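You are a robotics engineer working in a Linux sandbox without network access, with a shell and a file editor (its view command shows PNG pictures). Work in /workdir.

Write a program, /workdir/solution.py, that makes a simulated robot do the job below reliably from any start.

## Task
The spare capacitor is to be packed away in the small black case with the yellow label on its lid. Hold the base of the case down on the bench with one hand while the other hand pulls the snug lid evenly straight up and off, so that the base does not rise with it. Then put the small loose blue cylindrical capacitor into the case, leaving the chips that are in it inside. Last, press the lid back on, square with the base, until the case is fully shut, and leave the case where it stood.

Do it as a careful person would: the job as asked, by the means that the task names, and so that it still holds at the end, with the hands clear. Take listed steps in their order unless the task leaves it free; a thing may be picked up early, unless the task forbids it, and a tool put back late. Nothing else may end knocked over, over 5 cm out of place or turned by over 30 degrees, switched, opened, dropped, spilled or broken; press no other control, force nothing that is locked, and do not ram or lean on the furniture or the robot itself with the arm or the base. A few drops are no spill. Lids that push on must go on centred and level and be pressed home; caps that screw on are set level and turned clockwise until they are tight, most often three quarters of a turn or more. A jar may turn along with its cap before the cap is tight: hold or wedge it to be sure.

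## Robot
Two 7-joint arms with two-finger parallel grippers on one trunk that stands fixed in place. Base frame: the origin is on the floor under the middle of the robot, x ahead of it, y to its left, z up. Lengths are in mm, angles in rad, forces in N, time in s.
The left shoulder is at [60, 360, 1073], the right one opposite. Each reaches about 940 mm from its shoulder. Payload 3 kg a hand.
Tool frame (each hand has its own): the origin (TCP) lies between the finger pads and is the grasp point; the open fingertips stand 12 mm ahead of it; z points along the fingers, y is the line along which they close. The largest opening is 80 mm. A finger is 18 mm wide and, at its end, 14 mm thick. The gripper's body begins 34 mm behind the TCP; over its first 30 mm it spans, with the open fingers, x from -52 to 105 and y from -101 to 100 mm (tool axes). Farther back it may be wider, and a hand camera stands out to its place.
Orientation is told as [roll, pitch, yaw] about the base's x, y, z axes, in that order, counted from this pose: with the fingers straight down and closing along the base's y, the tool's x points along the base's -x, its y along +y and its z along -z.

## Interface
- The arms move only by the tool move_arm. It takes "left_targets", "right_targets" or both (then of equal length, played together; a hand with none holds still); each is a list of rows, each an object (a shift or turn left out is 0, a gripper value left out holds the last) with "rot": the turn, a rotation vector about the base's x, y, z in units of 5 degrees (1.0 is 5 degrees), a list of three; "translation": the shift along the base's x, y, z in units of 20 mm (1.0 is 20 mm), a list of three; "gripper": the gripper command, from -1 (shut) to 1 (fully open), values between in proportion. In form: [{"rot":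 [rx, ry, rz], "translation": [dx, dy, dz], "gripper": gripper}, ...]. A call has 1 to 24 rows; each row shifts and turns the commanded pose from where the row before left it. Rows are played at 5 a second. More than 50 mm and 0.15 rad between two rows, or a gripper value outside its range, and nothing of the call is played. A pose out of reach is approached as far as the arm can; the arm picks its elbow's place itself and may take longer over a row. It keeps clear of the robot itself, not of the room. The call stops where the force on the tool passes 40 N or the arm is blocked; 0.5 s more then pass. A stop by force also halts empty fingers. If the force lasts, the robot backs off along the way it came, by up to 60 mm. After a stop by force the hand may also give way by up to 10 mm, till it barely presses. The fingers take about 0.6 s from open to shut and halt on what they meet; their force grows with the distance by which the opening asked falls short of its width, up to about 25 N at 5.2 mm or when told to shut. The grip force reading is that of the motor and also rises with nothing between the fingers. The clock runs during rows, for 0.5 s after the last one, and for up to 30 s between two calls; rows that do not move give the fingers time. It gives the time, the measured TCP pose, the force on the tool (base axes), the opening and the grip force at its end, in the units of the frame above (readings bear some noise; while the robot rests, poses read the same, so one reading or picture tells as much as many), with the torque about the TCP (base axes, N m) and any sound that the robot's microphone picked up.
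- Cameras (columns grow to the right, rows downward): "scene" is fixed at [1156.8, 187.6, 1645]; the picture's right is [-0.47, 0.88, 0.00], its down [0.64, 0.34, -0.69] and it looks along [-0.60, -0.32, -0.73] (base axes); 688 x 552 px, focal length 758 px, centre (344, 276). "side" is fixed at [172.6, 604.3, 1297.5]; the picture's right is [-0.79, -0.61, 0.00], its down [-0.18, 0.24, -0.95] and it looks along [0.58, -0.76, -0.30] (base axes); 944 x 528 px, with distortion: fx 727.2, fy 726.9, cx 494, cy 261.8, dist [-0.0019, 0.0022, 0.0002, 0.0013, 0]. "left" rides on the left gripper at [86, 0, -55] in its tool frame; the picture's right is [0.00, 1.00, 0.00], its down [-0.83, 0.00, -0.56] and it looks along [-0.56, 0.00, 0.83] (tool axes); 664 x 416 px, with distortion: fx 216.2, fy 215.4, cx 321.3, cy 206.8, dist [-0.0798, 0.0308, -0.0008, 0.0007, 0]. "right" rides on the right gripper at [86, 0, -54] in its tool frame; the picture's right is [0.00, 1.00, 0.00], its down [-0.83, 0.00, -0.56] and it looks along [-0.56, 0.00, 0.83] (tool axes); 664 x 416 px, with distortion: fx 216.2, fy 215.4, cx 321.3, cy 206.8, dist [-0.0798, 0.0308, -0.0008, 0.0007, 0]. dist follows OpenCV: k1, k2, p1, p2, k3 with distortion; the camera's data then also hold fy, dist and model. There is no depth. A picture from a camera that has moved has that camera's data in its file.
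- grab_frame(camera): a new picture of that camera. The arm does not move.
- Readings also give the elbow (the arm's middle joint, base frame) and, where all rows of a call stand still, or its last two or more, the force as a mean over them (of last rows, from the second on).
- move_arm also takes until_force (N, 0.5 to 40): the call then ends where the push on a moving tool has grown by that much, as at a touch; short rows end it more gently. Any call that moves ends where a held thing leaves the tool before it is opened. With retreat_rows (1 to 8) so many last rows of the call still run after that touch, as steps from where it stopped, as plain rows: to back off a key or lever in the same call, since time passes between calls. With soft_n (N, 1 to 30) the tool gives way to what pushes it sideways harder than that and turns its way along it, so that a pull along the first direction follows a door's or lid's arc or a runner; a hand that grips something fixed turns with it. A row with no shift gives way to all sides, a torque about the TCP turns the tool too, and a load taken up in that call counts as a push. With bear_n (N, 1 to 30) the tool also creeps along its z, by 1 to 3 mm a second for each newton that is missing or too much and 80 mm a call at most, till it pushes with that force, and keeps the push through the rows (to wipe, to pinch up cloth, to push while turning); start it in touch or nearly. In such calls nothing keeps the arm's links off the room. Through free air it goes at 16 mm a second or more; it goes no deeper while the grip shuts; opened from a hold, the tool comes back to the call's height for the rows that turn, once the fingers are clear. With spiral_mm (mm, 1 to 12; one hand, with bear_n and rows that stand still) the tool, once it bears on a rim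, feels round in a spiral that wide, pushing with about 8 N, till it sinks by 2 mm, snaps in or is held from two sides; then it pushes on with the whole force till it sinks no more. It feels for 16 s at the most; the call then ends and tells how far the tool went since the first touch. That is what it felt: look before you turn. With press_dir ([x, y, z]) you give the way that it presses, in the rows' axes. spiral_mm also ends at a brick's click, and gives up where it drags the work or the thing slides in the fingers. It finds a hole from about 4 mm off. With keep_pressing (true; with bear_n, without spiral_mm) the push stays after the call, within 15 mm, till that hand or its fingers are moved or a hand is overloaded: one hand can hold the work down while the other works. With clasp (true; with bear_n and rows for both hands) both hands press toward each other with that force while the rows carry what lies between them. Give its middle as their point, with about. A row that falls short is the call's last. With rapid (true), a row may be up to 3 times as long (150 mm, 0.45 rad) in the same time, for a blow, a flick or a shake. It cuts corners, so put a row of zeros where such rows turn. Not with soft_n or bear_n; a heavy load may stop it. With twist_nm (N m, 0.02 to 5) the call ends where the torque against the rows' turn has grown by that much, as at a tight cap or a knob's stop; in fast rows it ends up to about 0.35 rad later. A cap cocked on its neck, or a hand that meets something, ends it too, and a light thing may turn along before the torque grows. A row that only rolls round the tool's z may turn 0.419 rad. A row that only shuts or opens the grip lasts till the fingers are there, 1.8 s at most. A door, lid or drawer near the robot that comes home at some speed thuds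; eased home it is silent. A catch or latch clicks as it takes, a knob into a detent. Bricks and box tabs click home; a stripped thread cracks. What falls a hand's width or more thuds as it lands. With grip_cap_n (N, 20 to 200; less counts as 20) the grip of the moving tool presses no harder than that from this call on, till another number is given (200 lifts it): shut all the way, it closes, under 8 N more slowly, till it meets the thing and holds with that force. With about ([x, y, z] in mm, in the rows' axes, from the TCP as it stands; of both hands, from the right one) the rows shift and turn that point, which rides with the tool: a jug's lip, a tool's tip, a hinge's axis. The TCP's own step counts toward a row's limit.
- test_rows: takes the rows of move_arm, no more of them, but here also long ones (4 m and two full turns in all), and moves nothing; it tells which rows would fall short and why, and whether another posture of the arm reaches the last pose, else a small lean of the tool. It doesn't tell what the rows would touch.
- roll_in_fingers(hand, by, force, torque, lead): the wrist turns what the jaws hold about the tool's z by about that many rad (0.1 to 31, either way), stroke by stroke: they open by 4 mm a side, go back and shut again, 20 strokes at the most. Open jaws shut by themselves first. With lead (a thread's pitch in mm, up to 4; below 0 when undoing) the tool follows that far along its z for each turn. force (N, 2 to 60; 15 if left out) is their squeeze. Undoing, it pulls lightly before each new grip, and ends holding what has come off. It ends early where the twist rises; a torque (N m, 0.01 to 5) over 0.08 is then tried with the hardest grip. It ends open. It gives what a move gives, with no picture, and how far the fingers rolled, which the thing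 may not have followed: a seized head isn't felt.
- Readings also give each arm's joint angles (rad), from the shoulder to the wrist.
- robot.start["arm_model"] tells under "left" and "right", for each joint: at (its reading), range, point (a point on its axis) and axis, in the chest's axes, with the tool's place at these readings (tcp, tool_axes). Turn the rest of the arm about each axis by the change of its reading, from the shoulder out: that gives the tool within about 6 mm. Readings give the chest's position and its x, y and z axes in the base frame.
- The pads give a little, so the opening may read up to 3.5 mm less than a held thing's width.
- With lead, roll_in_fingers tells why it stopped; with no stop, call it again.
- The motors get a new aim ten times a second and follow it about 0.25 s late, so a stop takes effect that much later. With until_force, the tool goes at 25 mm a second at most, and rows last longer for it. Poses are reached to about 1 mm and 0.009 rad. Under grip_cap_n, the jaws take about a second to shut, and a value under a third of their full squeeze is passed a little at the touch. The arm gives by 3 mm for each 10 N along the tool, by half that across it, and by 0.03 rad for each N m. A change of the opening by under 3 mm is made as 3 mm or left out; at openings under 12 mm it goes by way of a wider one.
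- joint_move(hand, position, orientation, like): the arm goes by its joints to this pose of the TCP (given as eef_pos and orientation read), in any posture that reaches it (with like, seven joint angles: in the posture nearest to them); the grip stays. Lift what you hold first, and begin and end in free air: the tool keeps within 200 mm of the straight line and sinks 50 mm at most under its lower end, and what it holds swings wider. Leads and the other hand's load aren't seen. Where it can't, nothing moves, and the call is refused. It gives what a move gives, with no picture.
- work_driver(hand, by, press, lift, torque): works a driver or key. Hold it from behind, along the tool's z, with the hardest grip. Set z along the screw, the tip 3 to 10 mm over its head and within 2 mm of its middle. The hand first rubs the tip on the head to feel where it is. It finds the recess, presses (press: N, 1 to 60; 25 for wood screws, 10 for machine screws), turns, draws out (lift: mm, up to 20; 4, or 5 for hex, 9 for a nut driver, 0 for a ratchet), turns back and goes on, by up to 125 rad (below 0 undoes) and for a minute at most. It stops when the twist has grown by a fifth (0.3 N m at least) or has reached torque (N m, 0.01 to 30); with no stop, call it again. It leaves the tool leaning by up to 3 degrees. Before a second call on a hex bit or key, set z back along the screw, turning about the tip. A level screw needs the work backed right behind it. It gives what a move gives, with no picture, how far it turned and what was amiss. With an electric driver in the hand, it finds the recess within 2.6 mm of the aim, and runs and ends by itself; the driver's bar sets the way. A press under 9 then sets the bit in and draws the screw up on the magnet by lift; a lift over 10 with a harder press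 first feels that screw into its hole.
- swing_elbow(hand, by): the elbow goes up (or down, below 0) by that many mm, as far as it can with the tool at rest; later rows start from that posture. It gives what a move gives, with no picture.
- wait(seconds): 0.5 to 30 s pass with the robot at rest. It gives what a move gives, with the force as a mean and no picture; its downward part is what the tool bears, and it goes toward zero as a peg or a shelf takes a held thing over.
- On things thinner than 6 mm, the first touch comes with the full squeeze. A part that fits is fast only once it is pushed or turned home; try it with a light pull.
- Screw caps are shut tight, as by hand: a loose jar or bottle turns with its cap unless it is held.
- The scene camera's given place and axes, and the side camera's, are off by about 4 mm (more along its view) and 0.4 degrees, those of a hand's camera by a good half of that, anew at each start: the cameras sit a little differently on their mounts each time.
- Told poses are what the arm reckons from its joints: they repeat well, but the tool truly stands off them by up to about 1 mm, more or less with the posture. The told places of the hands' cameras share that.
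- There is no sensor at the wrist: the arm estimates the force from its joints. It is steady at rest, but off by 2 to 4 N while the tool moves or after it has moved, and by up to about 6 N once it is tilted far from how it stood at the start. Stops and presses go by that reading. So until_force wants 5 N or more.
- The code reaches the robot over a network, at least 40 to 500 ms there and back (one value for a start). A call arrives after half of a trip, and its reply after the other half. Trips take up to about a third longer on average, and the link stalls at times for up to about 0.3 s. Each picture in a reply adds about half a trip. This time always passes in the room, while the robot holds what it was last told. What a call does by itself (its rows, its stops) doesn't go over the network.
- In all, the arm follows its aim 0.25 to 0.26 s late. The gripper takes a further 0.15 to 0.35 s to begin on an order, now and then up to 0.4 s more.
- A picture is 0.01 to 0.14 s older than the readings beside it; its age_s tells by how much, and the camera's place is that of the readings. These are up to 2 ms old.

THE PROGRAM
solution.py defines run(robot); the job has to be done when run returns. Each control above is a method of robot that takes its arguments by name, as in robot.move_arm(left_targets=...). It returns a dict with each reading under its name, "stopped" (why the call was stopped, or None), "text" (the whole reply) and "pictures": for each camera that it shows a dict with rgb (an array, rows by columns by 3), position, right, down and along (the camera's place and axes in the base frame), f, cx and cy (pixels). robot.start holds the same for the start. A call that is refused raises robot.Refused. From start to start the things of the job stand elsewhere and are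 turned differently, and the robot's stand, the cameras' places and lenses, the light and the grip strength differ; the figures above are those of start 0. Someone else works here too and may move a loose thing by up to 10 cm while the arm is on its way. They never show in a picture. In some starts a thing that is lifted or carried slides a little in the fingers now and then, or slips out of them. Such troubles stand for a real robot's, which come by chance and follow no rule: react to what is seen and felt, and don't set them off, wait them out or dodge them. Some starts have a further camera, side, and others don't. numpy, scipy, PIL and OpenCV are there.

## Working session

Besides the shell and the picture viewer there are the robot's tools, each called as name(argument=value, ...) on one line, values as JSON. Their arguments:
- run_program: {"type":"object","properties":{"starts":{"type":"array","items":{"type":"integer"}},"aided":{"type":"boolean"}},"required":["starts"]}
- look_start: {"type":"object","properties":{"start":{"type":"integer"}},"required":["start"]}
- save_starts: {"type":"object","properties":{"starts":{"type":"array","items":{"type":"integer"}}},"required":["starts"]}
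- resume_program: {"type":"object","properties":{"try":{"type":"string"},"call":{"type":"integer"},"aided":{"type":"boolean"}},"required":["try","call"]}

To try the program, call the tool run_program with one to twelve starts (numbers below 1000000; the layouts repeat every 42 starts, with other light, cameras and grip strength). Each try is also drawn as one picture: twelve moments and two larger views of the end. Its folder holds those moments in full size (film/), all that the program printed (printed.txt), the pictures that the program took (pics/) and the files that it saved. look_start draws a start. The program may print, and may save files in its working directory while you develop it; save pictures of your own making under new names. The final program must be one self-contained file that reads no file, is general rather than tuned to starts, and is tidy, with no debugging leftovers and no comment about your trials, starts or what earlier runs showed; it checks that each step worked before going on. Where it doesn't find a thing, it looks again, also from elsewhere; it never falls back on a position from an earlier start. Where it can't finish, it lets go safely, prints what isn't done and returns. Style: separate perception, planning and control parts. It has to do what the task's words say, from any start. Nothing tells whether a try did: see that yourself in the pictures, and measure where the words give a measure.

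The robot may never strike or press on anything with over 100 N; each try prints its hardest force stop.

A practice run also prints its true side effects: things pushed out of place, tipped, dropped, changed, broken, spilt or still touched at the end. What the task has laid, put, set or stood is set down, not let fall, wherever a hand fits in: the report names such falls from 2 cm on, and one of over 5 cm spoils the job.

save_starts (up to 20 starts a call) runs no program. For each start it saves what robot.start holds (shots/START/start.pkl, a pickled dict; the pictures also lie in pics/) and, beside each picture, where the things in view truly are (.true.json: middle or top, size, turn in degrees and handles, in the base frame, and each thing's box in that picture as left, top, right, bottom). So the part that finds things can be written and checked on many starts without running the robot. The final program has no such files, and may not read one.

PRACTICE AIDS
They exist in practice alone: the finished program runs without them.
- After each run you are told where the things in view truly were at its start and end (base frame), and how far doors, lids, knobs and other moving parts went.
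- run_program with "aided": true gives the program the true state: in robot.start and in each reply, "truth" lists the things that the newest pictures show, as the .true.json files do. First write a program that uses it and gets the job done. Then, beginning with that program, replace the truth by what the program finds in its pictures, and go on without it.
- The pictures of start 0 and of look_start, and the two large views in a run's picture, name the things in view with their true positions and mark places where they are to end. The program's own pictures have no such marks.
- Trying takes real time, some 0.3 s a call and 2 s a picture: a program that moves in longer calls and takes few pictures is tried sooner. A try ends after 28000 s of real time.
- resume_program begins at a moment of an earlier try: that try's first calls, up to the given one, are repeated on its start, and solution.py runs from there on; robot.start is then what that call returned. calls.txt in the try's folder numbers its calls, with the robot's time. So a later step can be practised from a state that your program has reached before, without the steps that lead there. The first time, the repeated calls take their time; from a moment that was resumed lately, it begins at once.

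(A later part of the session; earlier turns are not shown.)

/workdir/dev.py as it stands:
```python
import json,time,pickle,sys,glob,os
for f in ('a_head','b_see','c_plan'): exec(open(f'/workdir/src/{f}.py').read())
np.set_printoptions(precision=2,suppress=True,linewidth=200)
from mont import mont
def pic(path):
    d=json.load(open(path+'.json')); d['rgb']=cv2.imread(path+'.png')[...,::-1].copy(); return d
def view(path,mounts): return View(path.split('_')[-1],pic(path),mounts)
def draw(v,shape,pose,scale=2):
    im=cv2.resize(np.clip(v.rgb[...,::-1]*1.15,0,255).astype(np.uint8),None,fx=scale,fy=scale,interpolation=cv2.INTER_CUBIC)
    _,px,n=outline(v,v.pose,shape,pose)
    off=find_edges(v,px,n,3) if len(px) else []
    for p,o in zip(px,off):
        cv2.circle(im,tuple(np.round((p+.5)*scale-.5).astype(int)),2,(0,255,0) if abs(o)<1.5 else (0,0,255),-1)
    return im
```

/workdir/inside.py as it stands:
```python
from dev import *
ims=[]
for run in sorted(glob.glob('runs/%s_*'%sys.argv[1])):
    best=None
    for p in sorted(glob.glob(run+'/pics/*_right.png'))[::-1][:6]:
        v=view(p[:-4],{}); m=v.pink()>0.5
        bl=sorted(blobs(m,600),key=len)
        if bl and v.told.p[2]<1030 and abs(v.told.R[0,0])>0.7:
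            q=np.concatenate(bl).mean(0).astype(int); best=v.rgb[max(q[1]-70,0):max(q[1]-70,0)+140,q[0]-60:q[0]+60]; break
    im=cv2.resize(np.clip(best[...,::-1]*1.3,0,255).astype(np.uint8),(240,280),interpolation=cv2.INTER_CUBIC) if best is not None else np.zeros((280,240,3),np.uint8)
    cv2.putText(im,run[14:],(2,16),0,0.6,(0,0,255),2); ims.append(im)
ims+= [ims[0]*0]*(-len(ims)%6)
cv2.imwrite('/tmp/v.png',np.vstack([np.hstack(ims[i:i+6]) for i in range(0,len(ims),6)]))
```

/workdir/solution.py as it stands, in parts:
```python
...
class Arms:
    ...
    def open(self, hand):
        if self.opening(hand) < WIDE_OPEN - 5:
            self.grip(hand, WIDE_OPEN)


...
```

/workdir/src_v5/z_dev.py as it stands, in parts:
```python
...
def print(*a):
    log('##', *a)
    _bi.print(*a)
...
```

run_program(starts=[129,136,137,138,139,140,141,142,143,144,145,146])

```text
start 129: the program ran to its end; ended at 119 s after 102 calls; force stops 0; side effects: none; picture: runs/027_start129/film.png
truly, at the start (base frame, mm): black chip case middle [829.0, 99.0, 870.0], turned 0.0 degrees; spare capacitor middle [845.0, -21.0, 855.0], turned 67.0 degrees; chip case lid middle [829.0, 99.0, 896.0], turned 0.0 degrees
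truly, at the end (base frame, mm): black chip case middle [828.0, 99.0, 870.0], turned 0.0 degrees; chip case lid middle [828.0, 99.0, 896.0], turned 0.0 degrees; new relay middle [1036.0, -153.0, 863.0], turned -96.0 degrees; iron cord middle [1076.0, 146.0, 856.0]; new relay middle [1056.0, -155.0, 863.0], turned -96.0 degrees; pliers middle [1013.0, 341.0, 858.0], turned -70.0 degrees; control board middle [1065.0, -131.0, 869.0], turned -96.0 degrees; lacquer brush middle [1098.0, 28.0, 854.0], turned 2.0 degrees; flux brush middle [1098.0, 48.0, 854.0], turned 2.0 degrees; old relay middle [1044.0, -254.0, 861.0], turned 15.0 degrees; cover flap middle [1122.0, -142.0, 880.0], turned to -0.0 degrees (shut 0.0, open 110.0); small solder reel middle [1145.0, -15.0, 866.0], turned -90.0 degrees; old relay middle [1066.0, -252.0, 861.0], turned -135.0 degrees; preheater power key middle [1021.0, 450.0, 876.0], slid to -0.0 (shut 0.0, open 2.0); silicone work mat middle [1118.0, -212.0, 857.0], turned -90.0 degrees; soldering iron middle [1201.0, 235.0, 891.0], turned -90.0 degrees
truly, parts that move: cover flap turns from 0 (shut) to 110 (open) degrees: -0 at the start, -0 to -0 on the way, -0 at the end; preheater power key slides from 0 (shut) to 2 (open) mm: -0 at the start, -0 to -0 on the way, -0 at the end; preheater dial turns from 0 (shut) to 240 (open) degrees: 0 at the start, 0 to 0 on the way, 0 at the end
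The capacitor is in the case, and the case is shut where it stood.

start 136: the program ran to its end; ended at 166 s after 100 calls; force stops 0; side effects: none; picture: runs/027_start136/film.png
truly, at the start (base frame, mm): black chip case middle [829.0, 99.0, 870.0], turned 0.0 degrees; spare capacitor middle [864.0, -125.0, 855.0], turned -128.0 degrees; chip case lid middle [829.0, 99.0, 896.0], turned 0.0 degrees
truly, at the end (base frame, mm): black chip case middle [829.0, 99.0, 870.0], turned 0.0 degrees; chip case lid middle [829.0, 99.0, 896.0], turned 0.0 degrees; new relay middle [1036.0, -153.0, 863.0], turned -96.0 degrees; iron cord middle [1076.0, 146.0, 856.0]; pliers middle [1013.0, 341.0, 858.0], turned -70.0 degrees; new relay middle [1056.0, -155.0, 863.0], turned -96.0 degrees; control board middle [1065.0, -131.0, 869.0], turned -96.0 degrees; lacquer brush middle [1098.0, 28.0, 854.0], turned 2.0 degrees; flux brush middle [1098.0, 48.0, 854.0], turned 2.0 degrees; old relay middle [1044.0, -254.0, 861.0], turned 15.0 degrees; cover flap middle [1122.0, -142.0, 880.0], turned to -0.0 degrees (shut 0.0, open 110.0); small solder reel middle [1145.0, -15.0, 866.0], turned -90.0 degrees; old relay middle [1066.0, -252.0, 861.0], turned -135.0 degrees; preheater power key middle [1021.0, 450.0, 876.0], slid to -0.0 (shut 0.0, open 2.0); soldering iron middle [1201.0, 235.0, 891.0], turned -90.0 degrees; silicone work mat middle [1118.0, -212.0, 857.0], turned -90.0 degrees
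truly, parts that move: cover flap turns from 0 (shut) to 110 (open) degrees: -0 at the start, -0 to -0 on the way, -0 at the end; preheater dial turns from 0 (shut) to 240 (open) degrees: 0 at the start, 0 to 0 on the way, 0 at the end; preheater power key slides from 0 (shut) to 2 (open) mm: -0 at the start, -0 to -0 on the way, -0 at the end
The capacitor is in the case, and the case is shut where it stood.

start 137: the program ran to its end; ended at 123 s after 106 calls; force stops 0; side effects: none; picture: runs/027_start137/film.png
truly, at the start (base frame, mm): black chip case middle [729.0, 149.0, 870.0], turned 0.0 degrees; spare capacitor middle [681.0, -23.0, 855.0], turned 150.0 degrees; chip case lid middle [729.0, 149.0, 896.0], turned 0.0 degrees
truly, at the end (base frame, mm): black chip case middle [729.0, 149.0, 870.0], turned 0.0 degrees; chip case lid middle [729.0, 149.0, 896.0], turned 0.0 degrees; new relay middle [936.0, -103.0, 863.0], turned -96.0 degrees; new relay middle [956.0, -105.0, 863.0], turned -96.0 degrees; iron cord middle [976.0, 196.0, 856.0]; control board middle [965.0, -81.0, 869.0], turned -96.0 degrees; pliers middle [913.0, 391.0, 858.0], turned -70.0 degrees; lacquer brush middle [998.0, 78.0, 854.0], turned 2.0 degrees; flux brush middle [998.0, 98.0, 854.0], turned 2.0 degrees; cover flap middle [1022.0, -92.0, 880.0], turned to -0.0 degrees (shut 0.0, open 110.0); old relay middle [944.0, -204.0, 861.0], turned 15.0 degrees; small solder reel middle [1045.0, 35.0, 866.0], turned -90.0 degrees; old relay middle [966.0, -202.0, 861.0], turned -135.0 degrees; silicone work mat middle [1018.0, -162.0, 857.0], turned -90.0 degrees; tip tinner tin middle [1080.0, -32.0, 871.0], turned -70.0 degrees; preheater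 power key middle [921.0, 500.0, 876.0], slid to -0.0 (shut 0.0, open 2.0)
truly, parts that move: cover flap turns from 0 (shut) to 110 (open) degrees: -0 at the start, -0 to -0 on the way, -0 at the end; preheater power key slides from 0 (shut) to 2 (open) mm: -0 at the start, -0 to -0 on the way, -0 at the end; preheater dial turns from 0 (shut) to 240 (open) degrees: 0 at the start, 0 to 0 on the way, 0 at the end
The capacitor is in the case, and the case is shut where it stood.

start 138: the program ran to its end; ended at 128 s after 98 calls; force stops 0; side effects: none; picture: runs/027_start138/film.png
truly, at the start (base frame, mm): black chip case middle [779.0, 99.0, 870.0], turned 0.0 degrees; spare capacitor middle [759.0, -53.0, 855.0], turned 57.0 degrees; chip case lid middle [779.0, 99.0, 896.0], turned 0.0 degrees
truly, at the end (base frame, mm): black chip case middle [777.0, 98.0, 870.0], turned 0.0 degrees; chip case lid middle [777.0, 98.0, 896.0], turned 0.0 degrees; new relay middle [986.0, -153.0, 863.0], turned -96.0 degrees; new relay middle [1006.0, -155.0, 863.0], turned -96.0 degrees; iron cord middle [1026.0, 146.0, 856.0]; control board middle [1015.0, -131.0, 869.0], turned -96.0 degrees; pliers middle [963.0, 341.0, 858.0], turned -70.0 degrees; lacquer brush middle [1048.0, 28.0, 854.0], turned 2.0 degrees; flux brush middle [1048.0, 48.0, 854.0], turned 2.0 degrees; cover flap middle [1072.0, -142.0, 880.0], turned to -0.0 degrees (shut 0.0, open 110.0); small solder reel middle [1095.0, -15.0, 866.0], turned -90.0 degrees; silicone work mat middle [1068.0, -212.0, 857.0], turned -90.0 degrees; tip tinner tin middle [1130.0, -82.0, 871.0], turned -70.0 degrees; preheater power key middle [971.0, 450.0, 876.0], slid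 to -0.0 (shut 0.0, open 2.0); soldering iron middle [1151.0, 235.0, 891.0], turned -90.0 degrees; module cover middle [1117.0, -148.0, 880.0], turned -97.0 degrees
truly, parts that move: cover flap turns from 0 (shut) to 110 (open) degrees: -0 at the start, -0 to -0 on the way, -0 at the end; preheater power key slides from 0 (shut) to 2 (open) mm: -0 at the start, -0 to -0 on the way, -0 at the end; preheater dial turns from 0 (shut) to 240 (open) degrees: 0 at the start, 0 to 0 on the way, 0 at the end
The capacitor is in the case, and the case is shut where it stood.

start 139: the program ran to its end; ended at 124 s after 110 calls; force stops 0; side effects: none; picture: runs/027_start139/film.png
truly, at the start (base frame, mm): black chip case middle [778.0, 99.0, 870.0], turned 0.0 degrees; spare capacitor middle [677.0, -294.0, 855.0], turned 89.0 degrees; chip case lid middle [779.0, 99.0, 896.0], turned 0.0 degrees
truly, at the end (base frame, mm): black chip case middle [777.0, 98.0, 870.0], turned 0.0 degrees; chip case lid middle [777.0, 98.0, 896.0], turned 0.0 degrees; new relay middle [986.0, -153.0, 863.0], turned -96.0 degrees; new relay middle [1006.0, -155.0, 863.0], turned -96.0 degrees; iron cord middle [1026.0, 146.0, 856.0]; control board middle [1015.0, -131.0, 869.0], turned -96.0 degrees; pliers middle [963.0, 342.0, 858.0], turned -70.0 degrees; lacquer brush middle [1048.0, 28.0, 854.0], turned 2.0 degrees; flux brush middle [1048.0, 48.0, 854.0], turned 2.0 degrees; cover flap middle [1072.0, -141.0, 880.0], turned to -0.0 degrees (shut 0.0, open 110.0); old relay middle [994.0, -253.0, 861.0], turned 15.0 degrees; small solder reel middle [1095.0, -15.0, 866.0], turned -90.0 degrees; old relay middle [1016.0, -251.0, 861.0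], turned -135.0 degrees; silicone work mat middle [1068.0, -212.0, 857.0], turned -90.0 degrees; preheater power key middle [970.0, 450.0, 876.0], slid to -0.0 (shut 0.0, open 2.0); tip tinner tin middle [1130.0, -82.0, 871.0], turned -70.0 degrees
truly, parts that move: cover flap turns from 0 (shut) to 110 (open) degrees: -0 at the start, -0 to -0 on the way, -0 at the end; preheater power key slides from 0 (shut) to 2 (open) mm: -0 at the start, -0 to -0 on the way, -0 at the end; preheater dial turns from 0 (shut) to 240 (open) degrees: 0 at the start, 0 to 0 on the way, 0 at the end
Trying again: the capacitor is no longer where it was.
The capacitor is in the case, and the case is shut where it stood.

start 140: the program ran to its end; ended at 184 s after 131 calls; force stops 0; side effects: none; picture: runs/027_start140/film.png
truly, at the start (base frame, mm): black chip case middle [729.0, 99.0, 870.0], turned 0.0 degrees; spare capacitor middle [788.0, 5.0, 855.0], turned 74.0 degrees; chip case lid middle [729.0, 99.0, 896.0], turned 0.0 degrees; pliers middle [913.0, 341.0, 858.0], turned -70.0 degrees
truly, at the end (base frame, mm): black chip case middle [728.0, 99.0, 870.0], turned 0.0 degrees; chip case lid middle [728.0, 99.0, 896.0], turned -1.0 degrees; new relay middle [936.0, -153.0, 863.0], turned -96.0 degrees; new relay middle [956.0, -155.0, 863.0], turned -96.0 degrees; iron cord middle [976.0, 146.0, 856.0]; control board middle [965.0, -131.0, 869.0], turned -96.0 degrees; pliers middle [913.0, 341.0, 858.0], turned -70.0 degrees; lacquer brush middle [998.0, 28.0, 854.0], turned 2.0 degrees; flux brush middle [998.0, 48.0, 854.0], turned 2.0 degrees; cover flap middle [1022.0, -142.0, 880.0], turned to -0.0 degrees (shut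 0.0, open 110.0); old relay middle [944.0, -254.0, 861.0], turned 15.0 degrees; small solder reel middle [1045.0, -15.0, 866.0], turned -90.0 degrees; old relay middle [966.0, -252.0, 861.0], turned -135.0 degrees; silicone work mat middle [1018.0, -212.0, 857.0], turned -90.0 degrees; preheater power key middle [921.0, 450.0, 876.0], slid to -0.0 (shut 0.0, open 2.0); tip tinner tin middle [1080.0, -82.0, 871.0], turned -70.0 degrees
truly, parts that move: cover flap turns from 0 (shut) to 110 (open) degrees: -0 at the start, -0 to -0 on the way, -0 at the end; preheater power key slides from 0 (shut) to 2 (open) mm: -0 at the start, -0 to -0 on the way, -0 at the end; preheater dial turns from 0 (shut) to 240 (open) degrees: 0 at the start, 0 to 0 on the way, 0 at the end
Trying again: a move was cut short: stopped in row 9 (left hand): the held thing left the tool; the commanded pose is now the measured one.
The capacitor is in the case, and the case is shut where it stood.

start 141: the program ran to its end; ended at 152 s after 125 calls; force stops 0; side effects: none; picture: runs/027_start141/film.png
truly, at the start (base frame, mm): black chip case middle [728.0, 149.0, 870.0], turned 0.0 degrees; spare capacitor middle [679.0, 4.0, 855.0], turned -43.0 degrees; chip case lid middle [729.0, 149.0, 896.0], turned 0.0 degrees; pliers middle [913.0, 392.0, 858.0], turned -70.0 degrees
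truly, at the end (base frame, mm): black chip case middle [728.0, 148.0, 870.0], turned 0.0 degrees; chip case lid middle [728.0, 148.0, 896.0], turned 0.0 degrees; new relay middle [936.0, -103.0, 863.0], turned -96.0 degrees; new relay middle [956.0, -105.0, 863.0], turned -96.0 degrees; iron cord middle [976.0, 196.0, 856.0]; control board middle [965.0, -81.0, 869.0], turned -96.0 degrees; pliers middle [913.0, 392.0, 858.0], turned -70.0 degrees; lacquer brush middle [998.0, 78.0, 854.0], turned 2.0 degrees; flux brush middle [998.0, 98.0, 854.0], turned 2.0 degrees; cover flap middle [1022.0, -91.0, 880.0], turned to -0.0 degrees (shut 0.0, open 110.0); small solder reel middle [1045.0, 35.0, 866.0], turned -90.0 degrees; silicone work mat middle [1018.0, -162.0, 857.0], turned -90.0 degrees; tip tinner tin middle [1080.0, -32.0, 871.0], turned -70.0 degrees; soldering iron middle [1101.0, 285.0, 891.0], turned -90.0 degrees; module cover middle [1067.0, -98.0, 880.0], turned -97.0 degrees; preheater dial middle [911.0, 544.0, 874.0], turned to 0.0 degrees (shut 0.0, open 240.0)
truly, parts that move: cover flap turns from 0 (shut) to 110 (open) degrees: -0 at the start, -0 to -0 on the way, -0 at the end; preheater power key slides from 0 (shut) to 2 (open) mm: -0 at the start, -0 to -0 on the way, -0 at the end; preheater dial turns from 0 (shut) to 240 (open) degrees: 0 at the start, 0 to 0 on the way, 0 at the end
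Trying again: a move was cut short: stopped in row 3 (right hand): the held thing left the tool; the commanded pose is now the measured one.
The capacitor is in the case, and the case is shut where it stood.

start 142: the program ran to its end; ended at 125 s after 109 calls; force stops 0; side effects: none; picture: runs/027_start142/film.png
truly, at the start (base frame, mm): black chip case middle [729.0, 149.0, 870.0], turned 0.0 degrees; spare capacitor middle [730.0, -108.0, 855.0], turned 170.0 degrees; chip case lid middle [729.0, 149.0, 896.0], turned 0.0 degrees; old relay middle [944.0, -204.0, 861.0], turned 15.0 degrees; new relay middle [936.0, -103.0, 863.0], turned -96.0 degrees; old relay middle [966.0, -202.0, 861.0], turned -135.0 degrees; new relay middle [956.0, -105.0, 863.0], turned -96.0 degrees; red test clip middle [912.0, -428.0, 858.0], turned -90.0 degrees
truly, at the end (base frame, mm): black chip case middle [728.0, 148.0, 870.0], turned 0.0 degrees; chip case lid middle [728.0, 148.0, 896.0], turned 0.0 degrees; new relay middle [936.0, -103.0, 863.0], turned -96.0 degrees; new relay middle [956.0, -105.0, 863.0], turned -96.0 degrees; iron cord middle [976.0, 196.0, 856.0]; control board middle [965.0, -81.0, 869.0], turned -96.0 degrees; pliers middle [913.0, 391.0, 858.0], turned -70.0 degrees; lacquer brush middle [998.0, 78.0, 854.0], turned 2.0 degrees; flux brush middle [998.0, 98.0, 854.0], turned 2.0 degrees; cover flap middle [1022.0, -92.0, 880.0], turned to -0.0 degrees (shut 0.0, open 110.0); old relay middle [944.0, -204.0, 861.0], turned 15.0 degrees; small solder reel middle [1045.0, 35.0, 866.0], turned -90.0 degrees; old relay middle [966.0, -202.0, 861.0], turned -135.0 degrees; silicone work mat middle [1018.0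, -162.0, 857.0], turned -90.0 degrees; preheater power key middle [921.0, 500.0, 876.0], slid to -0.0 (shut 0.0, open 2.0); tip tinner tin middle [1080.0, -32.0, 871.0], turned -70.0 degrees
truly, parts that move: cover flap turns from 0 (shut) to 110 (open) degrees: -0 at the start, -0 to -0 on the way, -0 at the end; preheater power key slides from 0 (shut) to 2 (open) mm: -0 at the start, -0 to -0 on the way, -0 at the end
Trying again: the capacitor is no longer where it was.
The capacitor is in the case, and the case is shut where it stood.

start 143: the program ran to its end; ended at 134 s after 103 calls; force stops 0; side effects: none; picture: runs/027_start143/film.png
truly, at the start (base frame, mm): black chip case middle [779.0, 99.0, 870.0], turned 0.0 degrees; spare capacitor middle [860.0, 46.0, 855.0], turned -119.0 degrees; chip case lid middle [779.0, 99.0, 896.0], turned 0.0 degrees
truly, at the end (base frame, mm): black chip case middle [778.0, 99.0, 870.0], turned 0.0 degrees; chip case lid middle [778.0, 99.0, 896.0], turned 0.0 degrees; iron cord middle [1026.0, 146.0, 856.0]; pliers middle [963.0, 341.0, 858.0], turned -70.0 degrees; new relay middle [986.0, -153.0, 863.0], turned -96.0 degrees; new relay middle [1006.0, -155.0, 863.0], turned -96.0 degrees; flux brush middle [1048.0, 48.0, 854.0], turned 2.0 degrees; lacquer brush middle [1048.0, 28.0, 854.0], turned 2.0 degrees; control board middle [1015.0, -131.0, 869.0], turned -96.0 degrees; old relay middle [994.0, -254.0, 861.0], turned 15.0 degrees; preheater power key middle [971.0, 450.0, 876.0], slid to -0.0 (shut 0.0, open 2.0); cover flap middle [1072.0, -142.0, 880.0], turned to -0.0 degrees (shut 0.0, open 110.0); soldering iron middle [1151.0, 235.0, 891.0], turned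 -90.0 degrees; old relay middle [1016.0, -252.0, 861.0], turned -135.0 degrees; small solder reel middle [1095.0, -15.0, 866.0], turned -90.0 degrees; preheater dial middle [961.0, 494.0, 874.0], turned to 0.0 degrees (shut 0.0, open 240.0)
truly, parts that move: cover flap turns from 0 (shut) to 110 (open) degrees: -0 at the start, -0 to -0 on the way, -0 at the end; preheater power key slides from 0 (shut) to 2 (open) mm: -0 at the start, -0 to -0 on the way, -0 at the end; preheater dial turns from 0 (shut) to 240 (open) degrees: 0 at the start, 0 to 0 on the way, 0 at the end
The capacitor is in the case, and the case is shut where it stood.

start 144: the program ran to its end; ended at 117 s after 104 calls; force stops 0; side effects: none; picture: runs/027_start144/film.png
truly, at the start (base frame, mm): black chip case middle [729.0, 49.0, 870.0], turned 0.0 degrees; spare capacitor middle [815.0, -226.0, 855.0], turned 126.0 degrees; chip case lid middle [729.0, 49.0, 896.0], turned 0.0 degrees
truly, at the end (base frame, mm): black chip case middle [727.0, 50.0, 870.0], turned 0.0 degrees; chip case lid middle [727.0, 50.0, 896.0], turned 0.0 degrees; new relay middle [936.0, -203.0, 863.0], turned -96.0 degrees; new relay middle [956.0, -205.0, 863.0], turned -96.0 degrees; iron cord middle [976.0, 96.0, 856.0]; control board middle [965.0, -181.0, 869.0], turned -96.0 degrees; pliers middle [913.0, 291.0, 858.0], turned -70.0 degrees; lacquer brush middle [998.0, -22.0, 854.0], turned 2.0 degrees; flux brush middle [998.0, -2.0, 854.0], turned 2.0 degrees; cover flap middle [1022.0, -192.0, 880.0], turned to -0.0 degrees (shut 0.0, open 110.0); old relay middle [944.0, -304.0, 861.0], turned 15.0 degrees; small solder reel middle [1045.0, -65.0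, 866.0], turned -90.0 degrees; preheater power key middle [921.0, 400.0, 876.0], slid to -0.0 (shut 0.0, open 2.0); silicone work mat middle [1018.0, -262.0, 857.0], turned -90.0 degrees; tip tinner tin middle [1080.0, -132.0, 871.0], turned -70.0 degrees; soldering iron middle [1101.0, 185.0, 891.0], turned -90.0 degrees
truly, parts that move: cover flap turns from 0 (shut) to 110 (open) degrees: -0 at the start, -0 to -0 on the way, -0 at the end; preheater power key slides from 0 (shut) to 2 (open) mm: -0 at the start, -0 to -0 on the way, -0 at the end
The capacitor is in the case, and the case is shut where it stood.

start 145: the program ran to its end; ended at 121 s after 103 calls; force stops 0; side effects: none; picture: runs/027_start145/film.png
truly, at the start (base frame, mm): black chip case middle [729.0, 99.0, 870.0], turned 0.0 degrees; spare capacitor middle [777.0, 2.0, 855.0], turned 0.0 degrees; chip case lid middle [729.0, 99.0, 896.0], turned 0.0 degrees
truly, at the end (base frame, mm): black chip case middle [727.0, 98.0, 870.0], turned 0.0 degrees; chip case lid middle [727.0, 98.0, 896.0], turned 0.0 degrees; new relay middle [936.0, -153.0, 863.0], turned -96.0 degrees; new relay middle [956.0, -155.0, 863.0], turned -96.0 degrees; iron cord middle [976.0, 146.0, 856.0]; control board middle [965.0, -131.0, 869.0], turned -96.0 degrees; pliers middle [913.0, 341.0, 858.0], turned -70.0 degrees; lacquer brush middle [998.0, 28.0, 854.0], turned 2.0 degrees; flux brush middle [998.0, 48.0, 854.0], turned 2.0 degrees; cover flap middle [1022.0, -142.0, 880.0], turned to -0.0 degrees (shut 0.0, open 110.0); old relay middle [944.0, -254.0, 861.0], turned 15.0 degrees; small solder reel middle [1045.0, -15.0, 866.0], turned -90.0 degrees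; old relay middle [966.0, -252.0, 861.0], turned -135.0 degrees; preheater power key middle [921.0, 450.0, 876.0], slid to -0.0 (shut 0.0, open 2.0); silicone work mat middle [1018.0, -212.0, 857.0], turned -90.0 degrees; tip tinner tin middle [1080.0, -82.0, 871.0], turned -70.0 degrees
truly, parts that move: cover flap turns from 0 (shut) to 110 (open) degrees: -0 at the start, -0 to -0 on the way, -0 at the end; preheater power key slides from 0 (shut) to 2 (open) mm: -0 at the start, -0 to -0 on the way, -0 at the end; preheater dial turns from 0 (shut) to 240 (open) degrees: 0 at the start, 0 to 0 on the way, 0 at the end
The capacitor is in the case, and the case is shut where it stood.

start 146: the program ran to its end; ended at 171 s after 116 calls; force stops 0; side effects: none; picture: runs/027_start146/film.png
truly, at the start (base frame, mm): black chip case middle [779.0, 149.0, 870.0], turned 0.0 degrees; spare capacitor middle [698.0, 151.0, 855.0], turned 135.0 degrees; chip case lid middle [779.0, 149.0, 896.0], turned 0.0 degrees; pliers middle [963.0, 391.0, 858.0], turned -70.0 degrees
truly, at the end (base frame, mm): black chip case middle [779.0, 149.0, 870.0], turned 0.0 degrees; chip case lid middle [779.0, 149.0, 896.0], turned 0.0 degrees; new relay middle [986.0, -103.0, 863.0], turned -96.0 degrees; new relay middle [1006.0, -105.0, 863.0], turned -96.0 degrees; iron cord middle [1026.0, 196.0, 856.0]; control board middle [1015.0, -81.0, 869.0], turned -96.0 degrees; pliers middle [963.0, 391.0, 858.0], turned -70.0 degrees; lacquer brush middle [1048.0, 78.0, 854.0], turned 2.0 degrees; flux brush middle [1048.0, 98.0, 854.0], turned 2.0 degrees; cover flap middle [1072.0, -92.0, 880.0], turned to -0.0 degrees (shut 0.0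, open 110.0); old relay middle [994.0, -204.0, 861.0], turned 15.0 degrees; small solder reel middle [1095.0, 35.0, 866.0], turned -90.0 degrees; old relay middle [1016.0, -202.0, 861.0], turned -135.0 degrees; silicone work mat middle [1068.0, -162.0, 857.0], turned -90.0 degrees; preheater power key middle [971.0, 500.0, 876.0], slid to -0.0 (shut 0.0, open 2.0); tip tinner tin middle [1130.0, -32.0, 871.0], turned -70.0 degrees
truly, parts that move: cover flap turns from 0 (shut) to 110 (open) degrees: -0 at the start, -0 to -0 on the way, -0 at the end; preheater power key slides from 0 (shut) to 2 (open) mm: -0 at the start, -0 to -0 on the way, -0 at the end; preheater dial turns from 0 (shut) to 240 (open) degrees: 0 at the start, 0 to 0 on the way, 0 at the end
Trying again: the capacitor is no longer where it was.
The capacitor is in the case, and the case is shut where it stood.
```

```bash
cd /workdir; md5sum solution.py; wc -l solution.py; python3 inside.py 027; ls runs/027
```

```text
78f73e7be0b20511b9dad5ad18ac3c1c  solution.py
1633 solution.pyls: cannot access 'runs/027': No such file or directory
```

```bash
cd /workdir; ls; cat inside.py; ls -d runs/* | tail -30; ls -la /tmp/v.png
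```

```text
build.sh
chk.py
cond.py
cover.py
dev.py
drift.py
ed.py
events.py
exp1.py
exp2.py
exp3.py
exp4.py
exp5.py
exp6.py
exp7.py
exp8.py
exp9.py
fit2d.py
geo.py
inside.py
lg.sh
lib0.py
m1.py
mont.py
pics
pinch.py
plan.txt
plan_test.py
queue.txt
runs
see_test.py
shots
solution.py
src
src_v1
src_v2
src_v3
src_v4
src_v5
start0
summ.py
t1.py
t129.py
t2.py
t3.py
t4.py
t5.py
t6.py
t7.py
t8.py
t_case.py
t_hand.py
t_hand2.py
t_miss.py
t_votes.py
tab.py
v
votes.py
votes2.py
from dev import *
ims=[]
for run in sorted(glob.glob('runs/%s_*'%sys.argv[1])):
    best=None
    for p in sorted(glob.glob(run+'/pics/*_right.png'))[::-1][:6]:
        v=view(p[:-4],{}); m=v.pink()>0.5
        bl=sorted(blobs(m,600),key=len)
        if bl and v.told.p[2]<1030 and abs(v.told.R[0,0])>0.7:
            q=np.concatenate(bl).mean(0).astype(int); best=v.rgb[max(q[1]-70,0):max(q[1]-70,0)+140,q[0]-60:q[0]+60]; break
    im=cv2.resize(np.clip(best[...,::-1]*1.3,0,255).astype(np.uint8),(240,280),interpolation=cv2.INTER_CUBIC) if best is not None else np.zeros((280,240,3),np.uint8)
    cv2.putText(im,run[14:],(2,16),0,0.6,(0,0,255),2); ims.append(im)
ims+= [ims[0]*0]*(-len(ims)%6)
cv2.imwrite('/tmp/v.png',np.vstack([np.hstack(ims[i:i+6]) for i in range(0,len(ims),6)]))
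runs/025_start117
runs/025_start118
runs/025_start119
runs/025_start120
runs/025_start121
runs/025_start122
runs/026_start126
runs/026_start127
runs/026_start128
runs/026_start129
runs/026_start130
runs/026_start131
runs/026_start132
runs/026_start133
runs/026_start134
runs/026_start135
runs/026_start40
runs/026_start41
runs/027_start129
runs/027_start136
runs/027_start137
runs/027_start138
runs/027_start139
runs/027_start140
runs/027_start141
runs/027_start142
runs/027_start143
runs/027_start144
runs/027_start145
runs/027_start146
-rw-r--r-- 1 agent agent 1204897 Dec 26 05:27 /tmp/v.png
```

View /tmp/v.png

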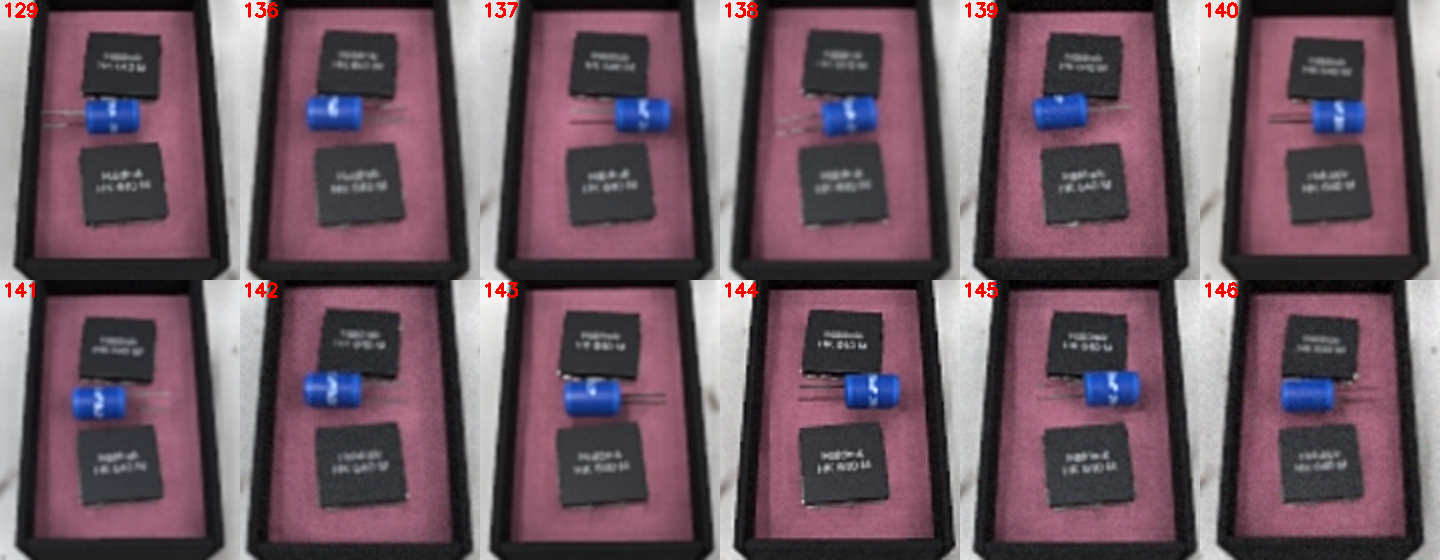

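```bash
cd /workdir; ls runs/027_start140; for d in runs/027_*; do echo "== $d"; cat $d/printed.txt; done
```

```text
calls.txt
film
film.png
pics
printed.txt
solution.py
== runs/027_start129
The capacitor is in the case, and the case is shut where it stood.
== runs/027_start136
The capacitor is in the case, and the case is shut where it stood.
== runs/027_start137
The capacitor is in the case, and the case is shut where it stood.
== runs/027_start138
The capacitor is in the case, and the case is shut where it stood.
== runs/027_start139
Trying again: the capacitor is no longer where it was.
The capacitor is in the case, and the case is shut where it stood.
== runs/027_start140
Trying again: a move was cut short: stopped in row 9 (left hand): the held thing left the tool; the commanded pose is now the measured one.
The capacitor is in the case, and the case is shut where it stood.
== runs/027_start141
Trying again: a move was cut short: stopped in row 3 (right hand): the held thing left the tool; the commanded pose is now the measured one.
The capacitor is in the case, and the case is shut where it stood.
== runs/027_start142
Trying again: the capacitor is no longer where it was.
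The capacitor is in the case, and the case is shut where it stood.
== runs/027_start143
The capacitor is in the case, and the case is shut where it stood.
== runs/027_start144
The capacitor is in the case, and the case is shut where it stood.
== runs/027_start145
The capacitor is in the case, and the case is shut where it stood.
== runs/027_start146
Trying again: the capacitor is no longer where it was.
The capacitor is in the case, and the case is shut where it stood.
```

View /workdir/runs/027_start140/film.png

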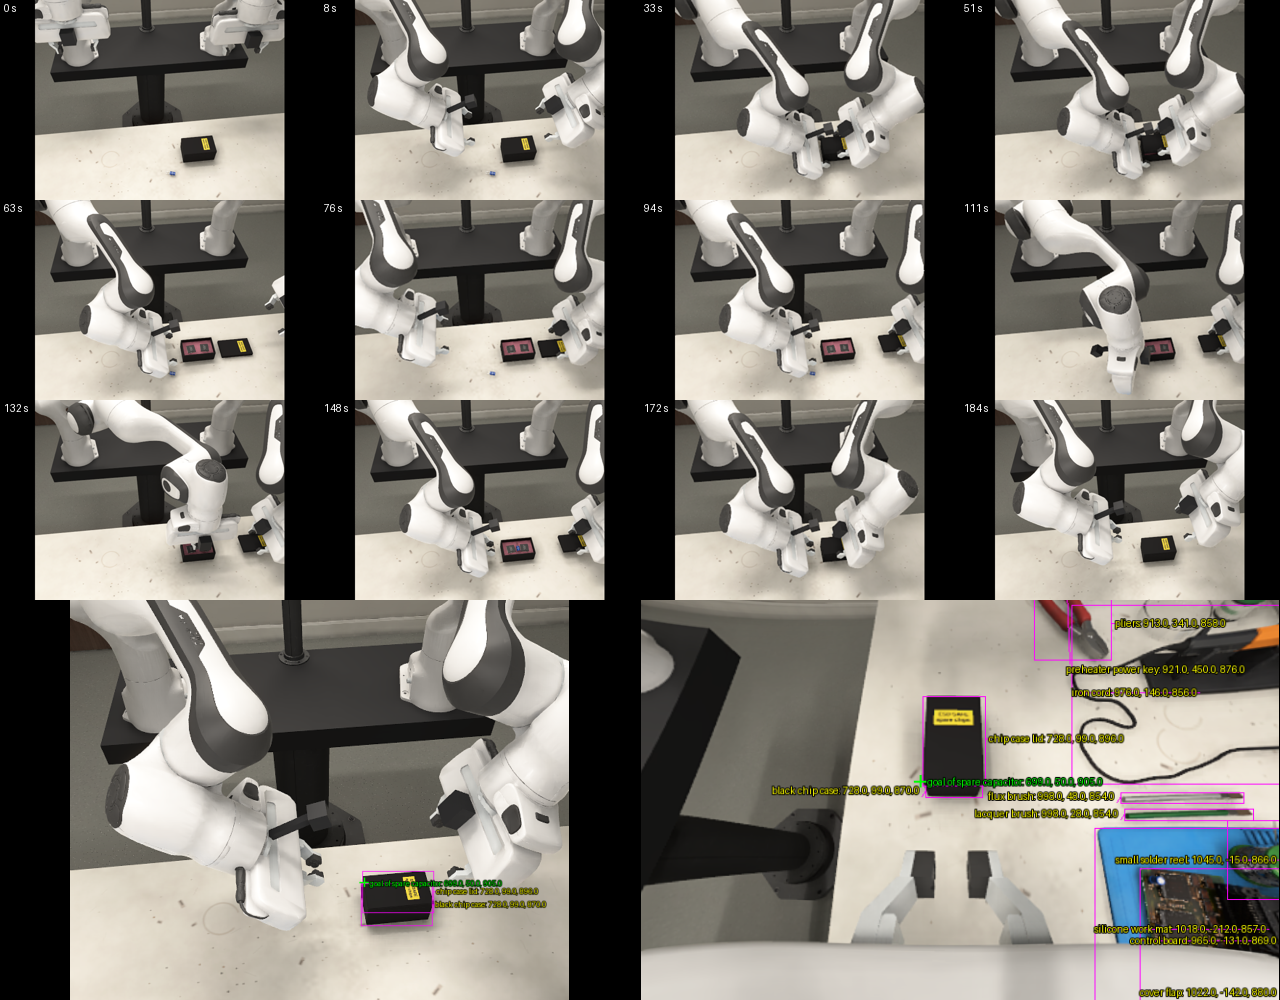

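View /workdir/runs/027_start141/film.png

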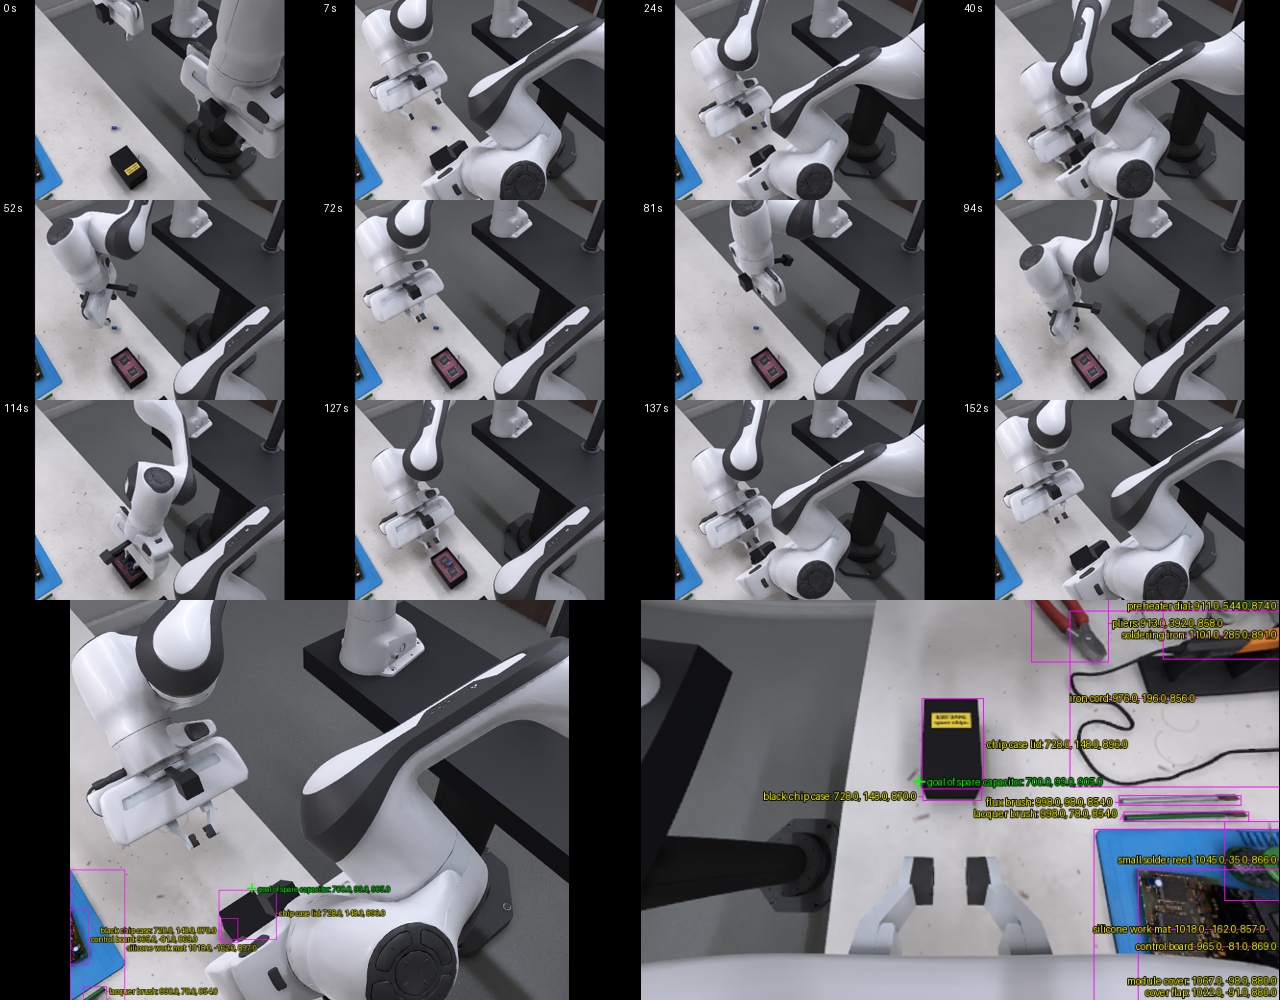

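```bash
cd /workdir; md5sum solution.py runs/027_start14[01]/solution.py; grep -nE "open\(|pickle|json|imread|np\.load|truth" solution.py; python3 -c "import ast;ast.parse(open('solution.py').read());print('ok')"; head -30 solution.py
```

```text
78f73e7be0b20511b9dad5ad18ac3c1c  solution.py
78f73e7be0b20511b9dad5ad18ac3c1c  runs/027_start140/solution.py
78f73e7be0b20511b9dad5ad18ac3c1c  runs/027_start141/solution.py
1108:    def open(self, hand):
1180:        arms.open(hand)
1226:        arms.open("left")
1261:        arms.open("right")
1271:        self.arms.open("right")
1300:            self.arms.open("left")
1576:            arms.open("left")
ok
"""Pack the spare capacitor into the black chip case.

The right hand holds the base down while the left hand pulls the lid off. The
right hand then fetches the capacitor, and the left presses the lid home again.
Lengths are in mm, angles in rad, forces in N.
"""
from collections import namedtuple

import cv2
import numpy as np
from scipy.spatial.transform import Rotation

# The things. The case's frame stands on the bench under its middle, with x
# across the case and y along it. The lid's frame is the same while it is on.
BASE_SIZE = np.array([57.0, 98.0, 40.0])
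LID_SIZE = np.array([58.0, 99.0, 12.0])
LABEL_SIZE = np.array([41.0, 18.4])
LABEL_OFFSET = 21.6
WALL = 3.0
FOAM_TOP = 28.0
CHIP_TOP = 32.0
CAN_RADIUS = 5.0
CAN_LENGTH = 16.0
LEAD_LENGTH = 14.0
CASE_HEIGHT = BASE_SIZE[2] + LID_SIZE[2]
INNER_HALVES = BASE_SIZE[:2] / 2 - WALL

HANDS = ("left", "right")
SHOULDER = {"left": np.array([60.0, 360.0, 1073.0]), "right": np.array([60.0, -360.0, 1073.0])}
ARM_LENGTH = 950.0
```

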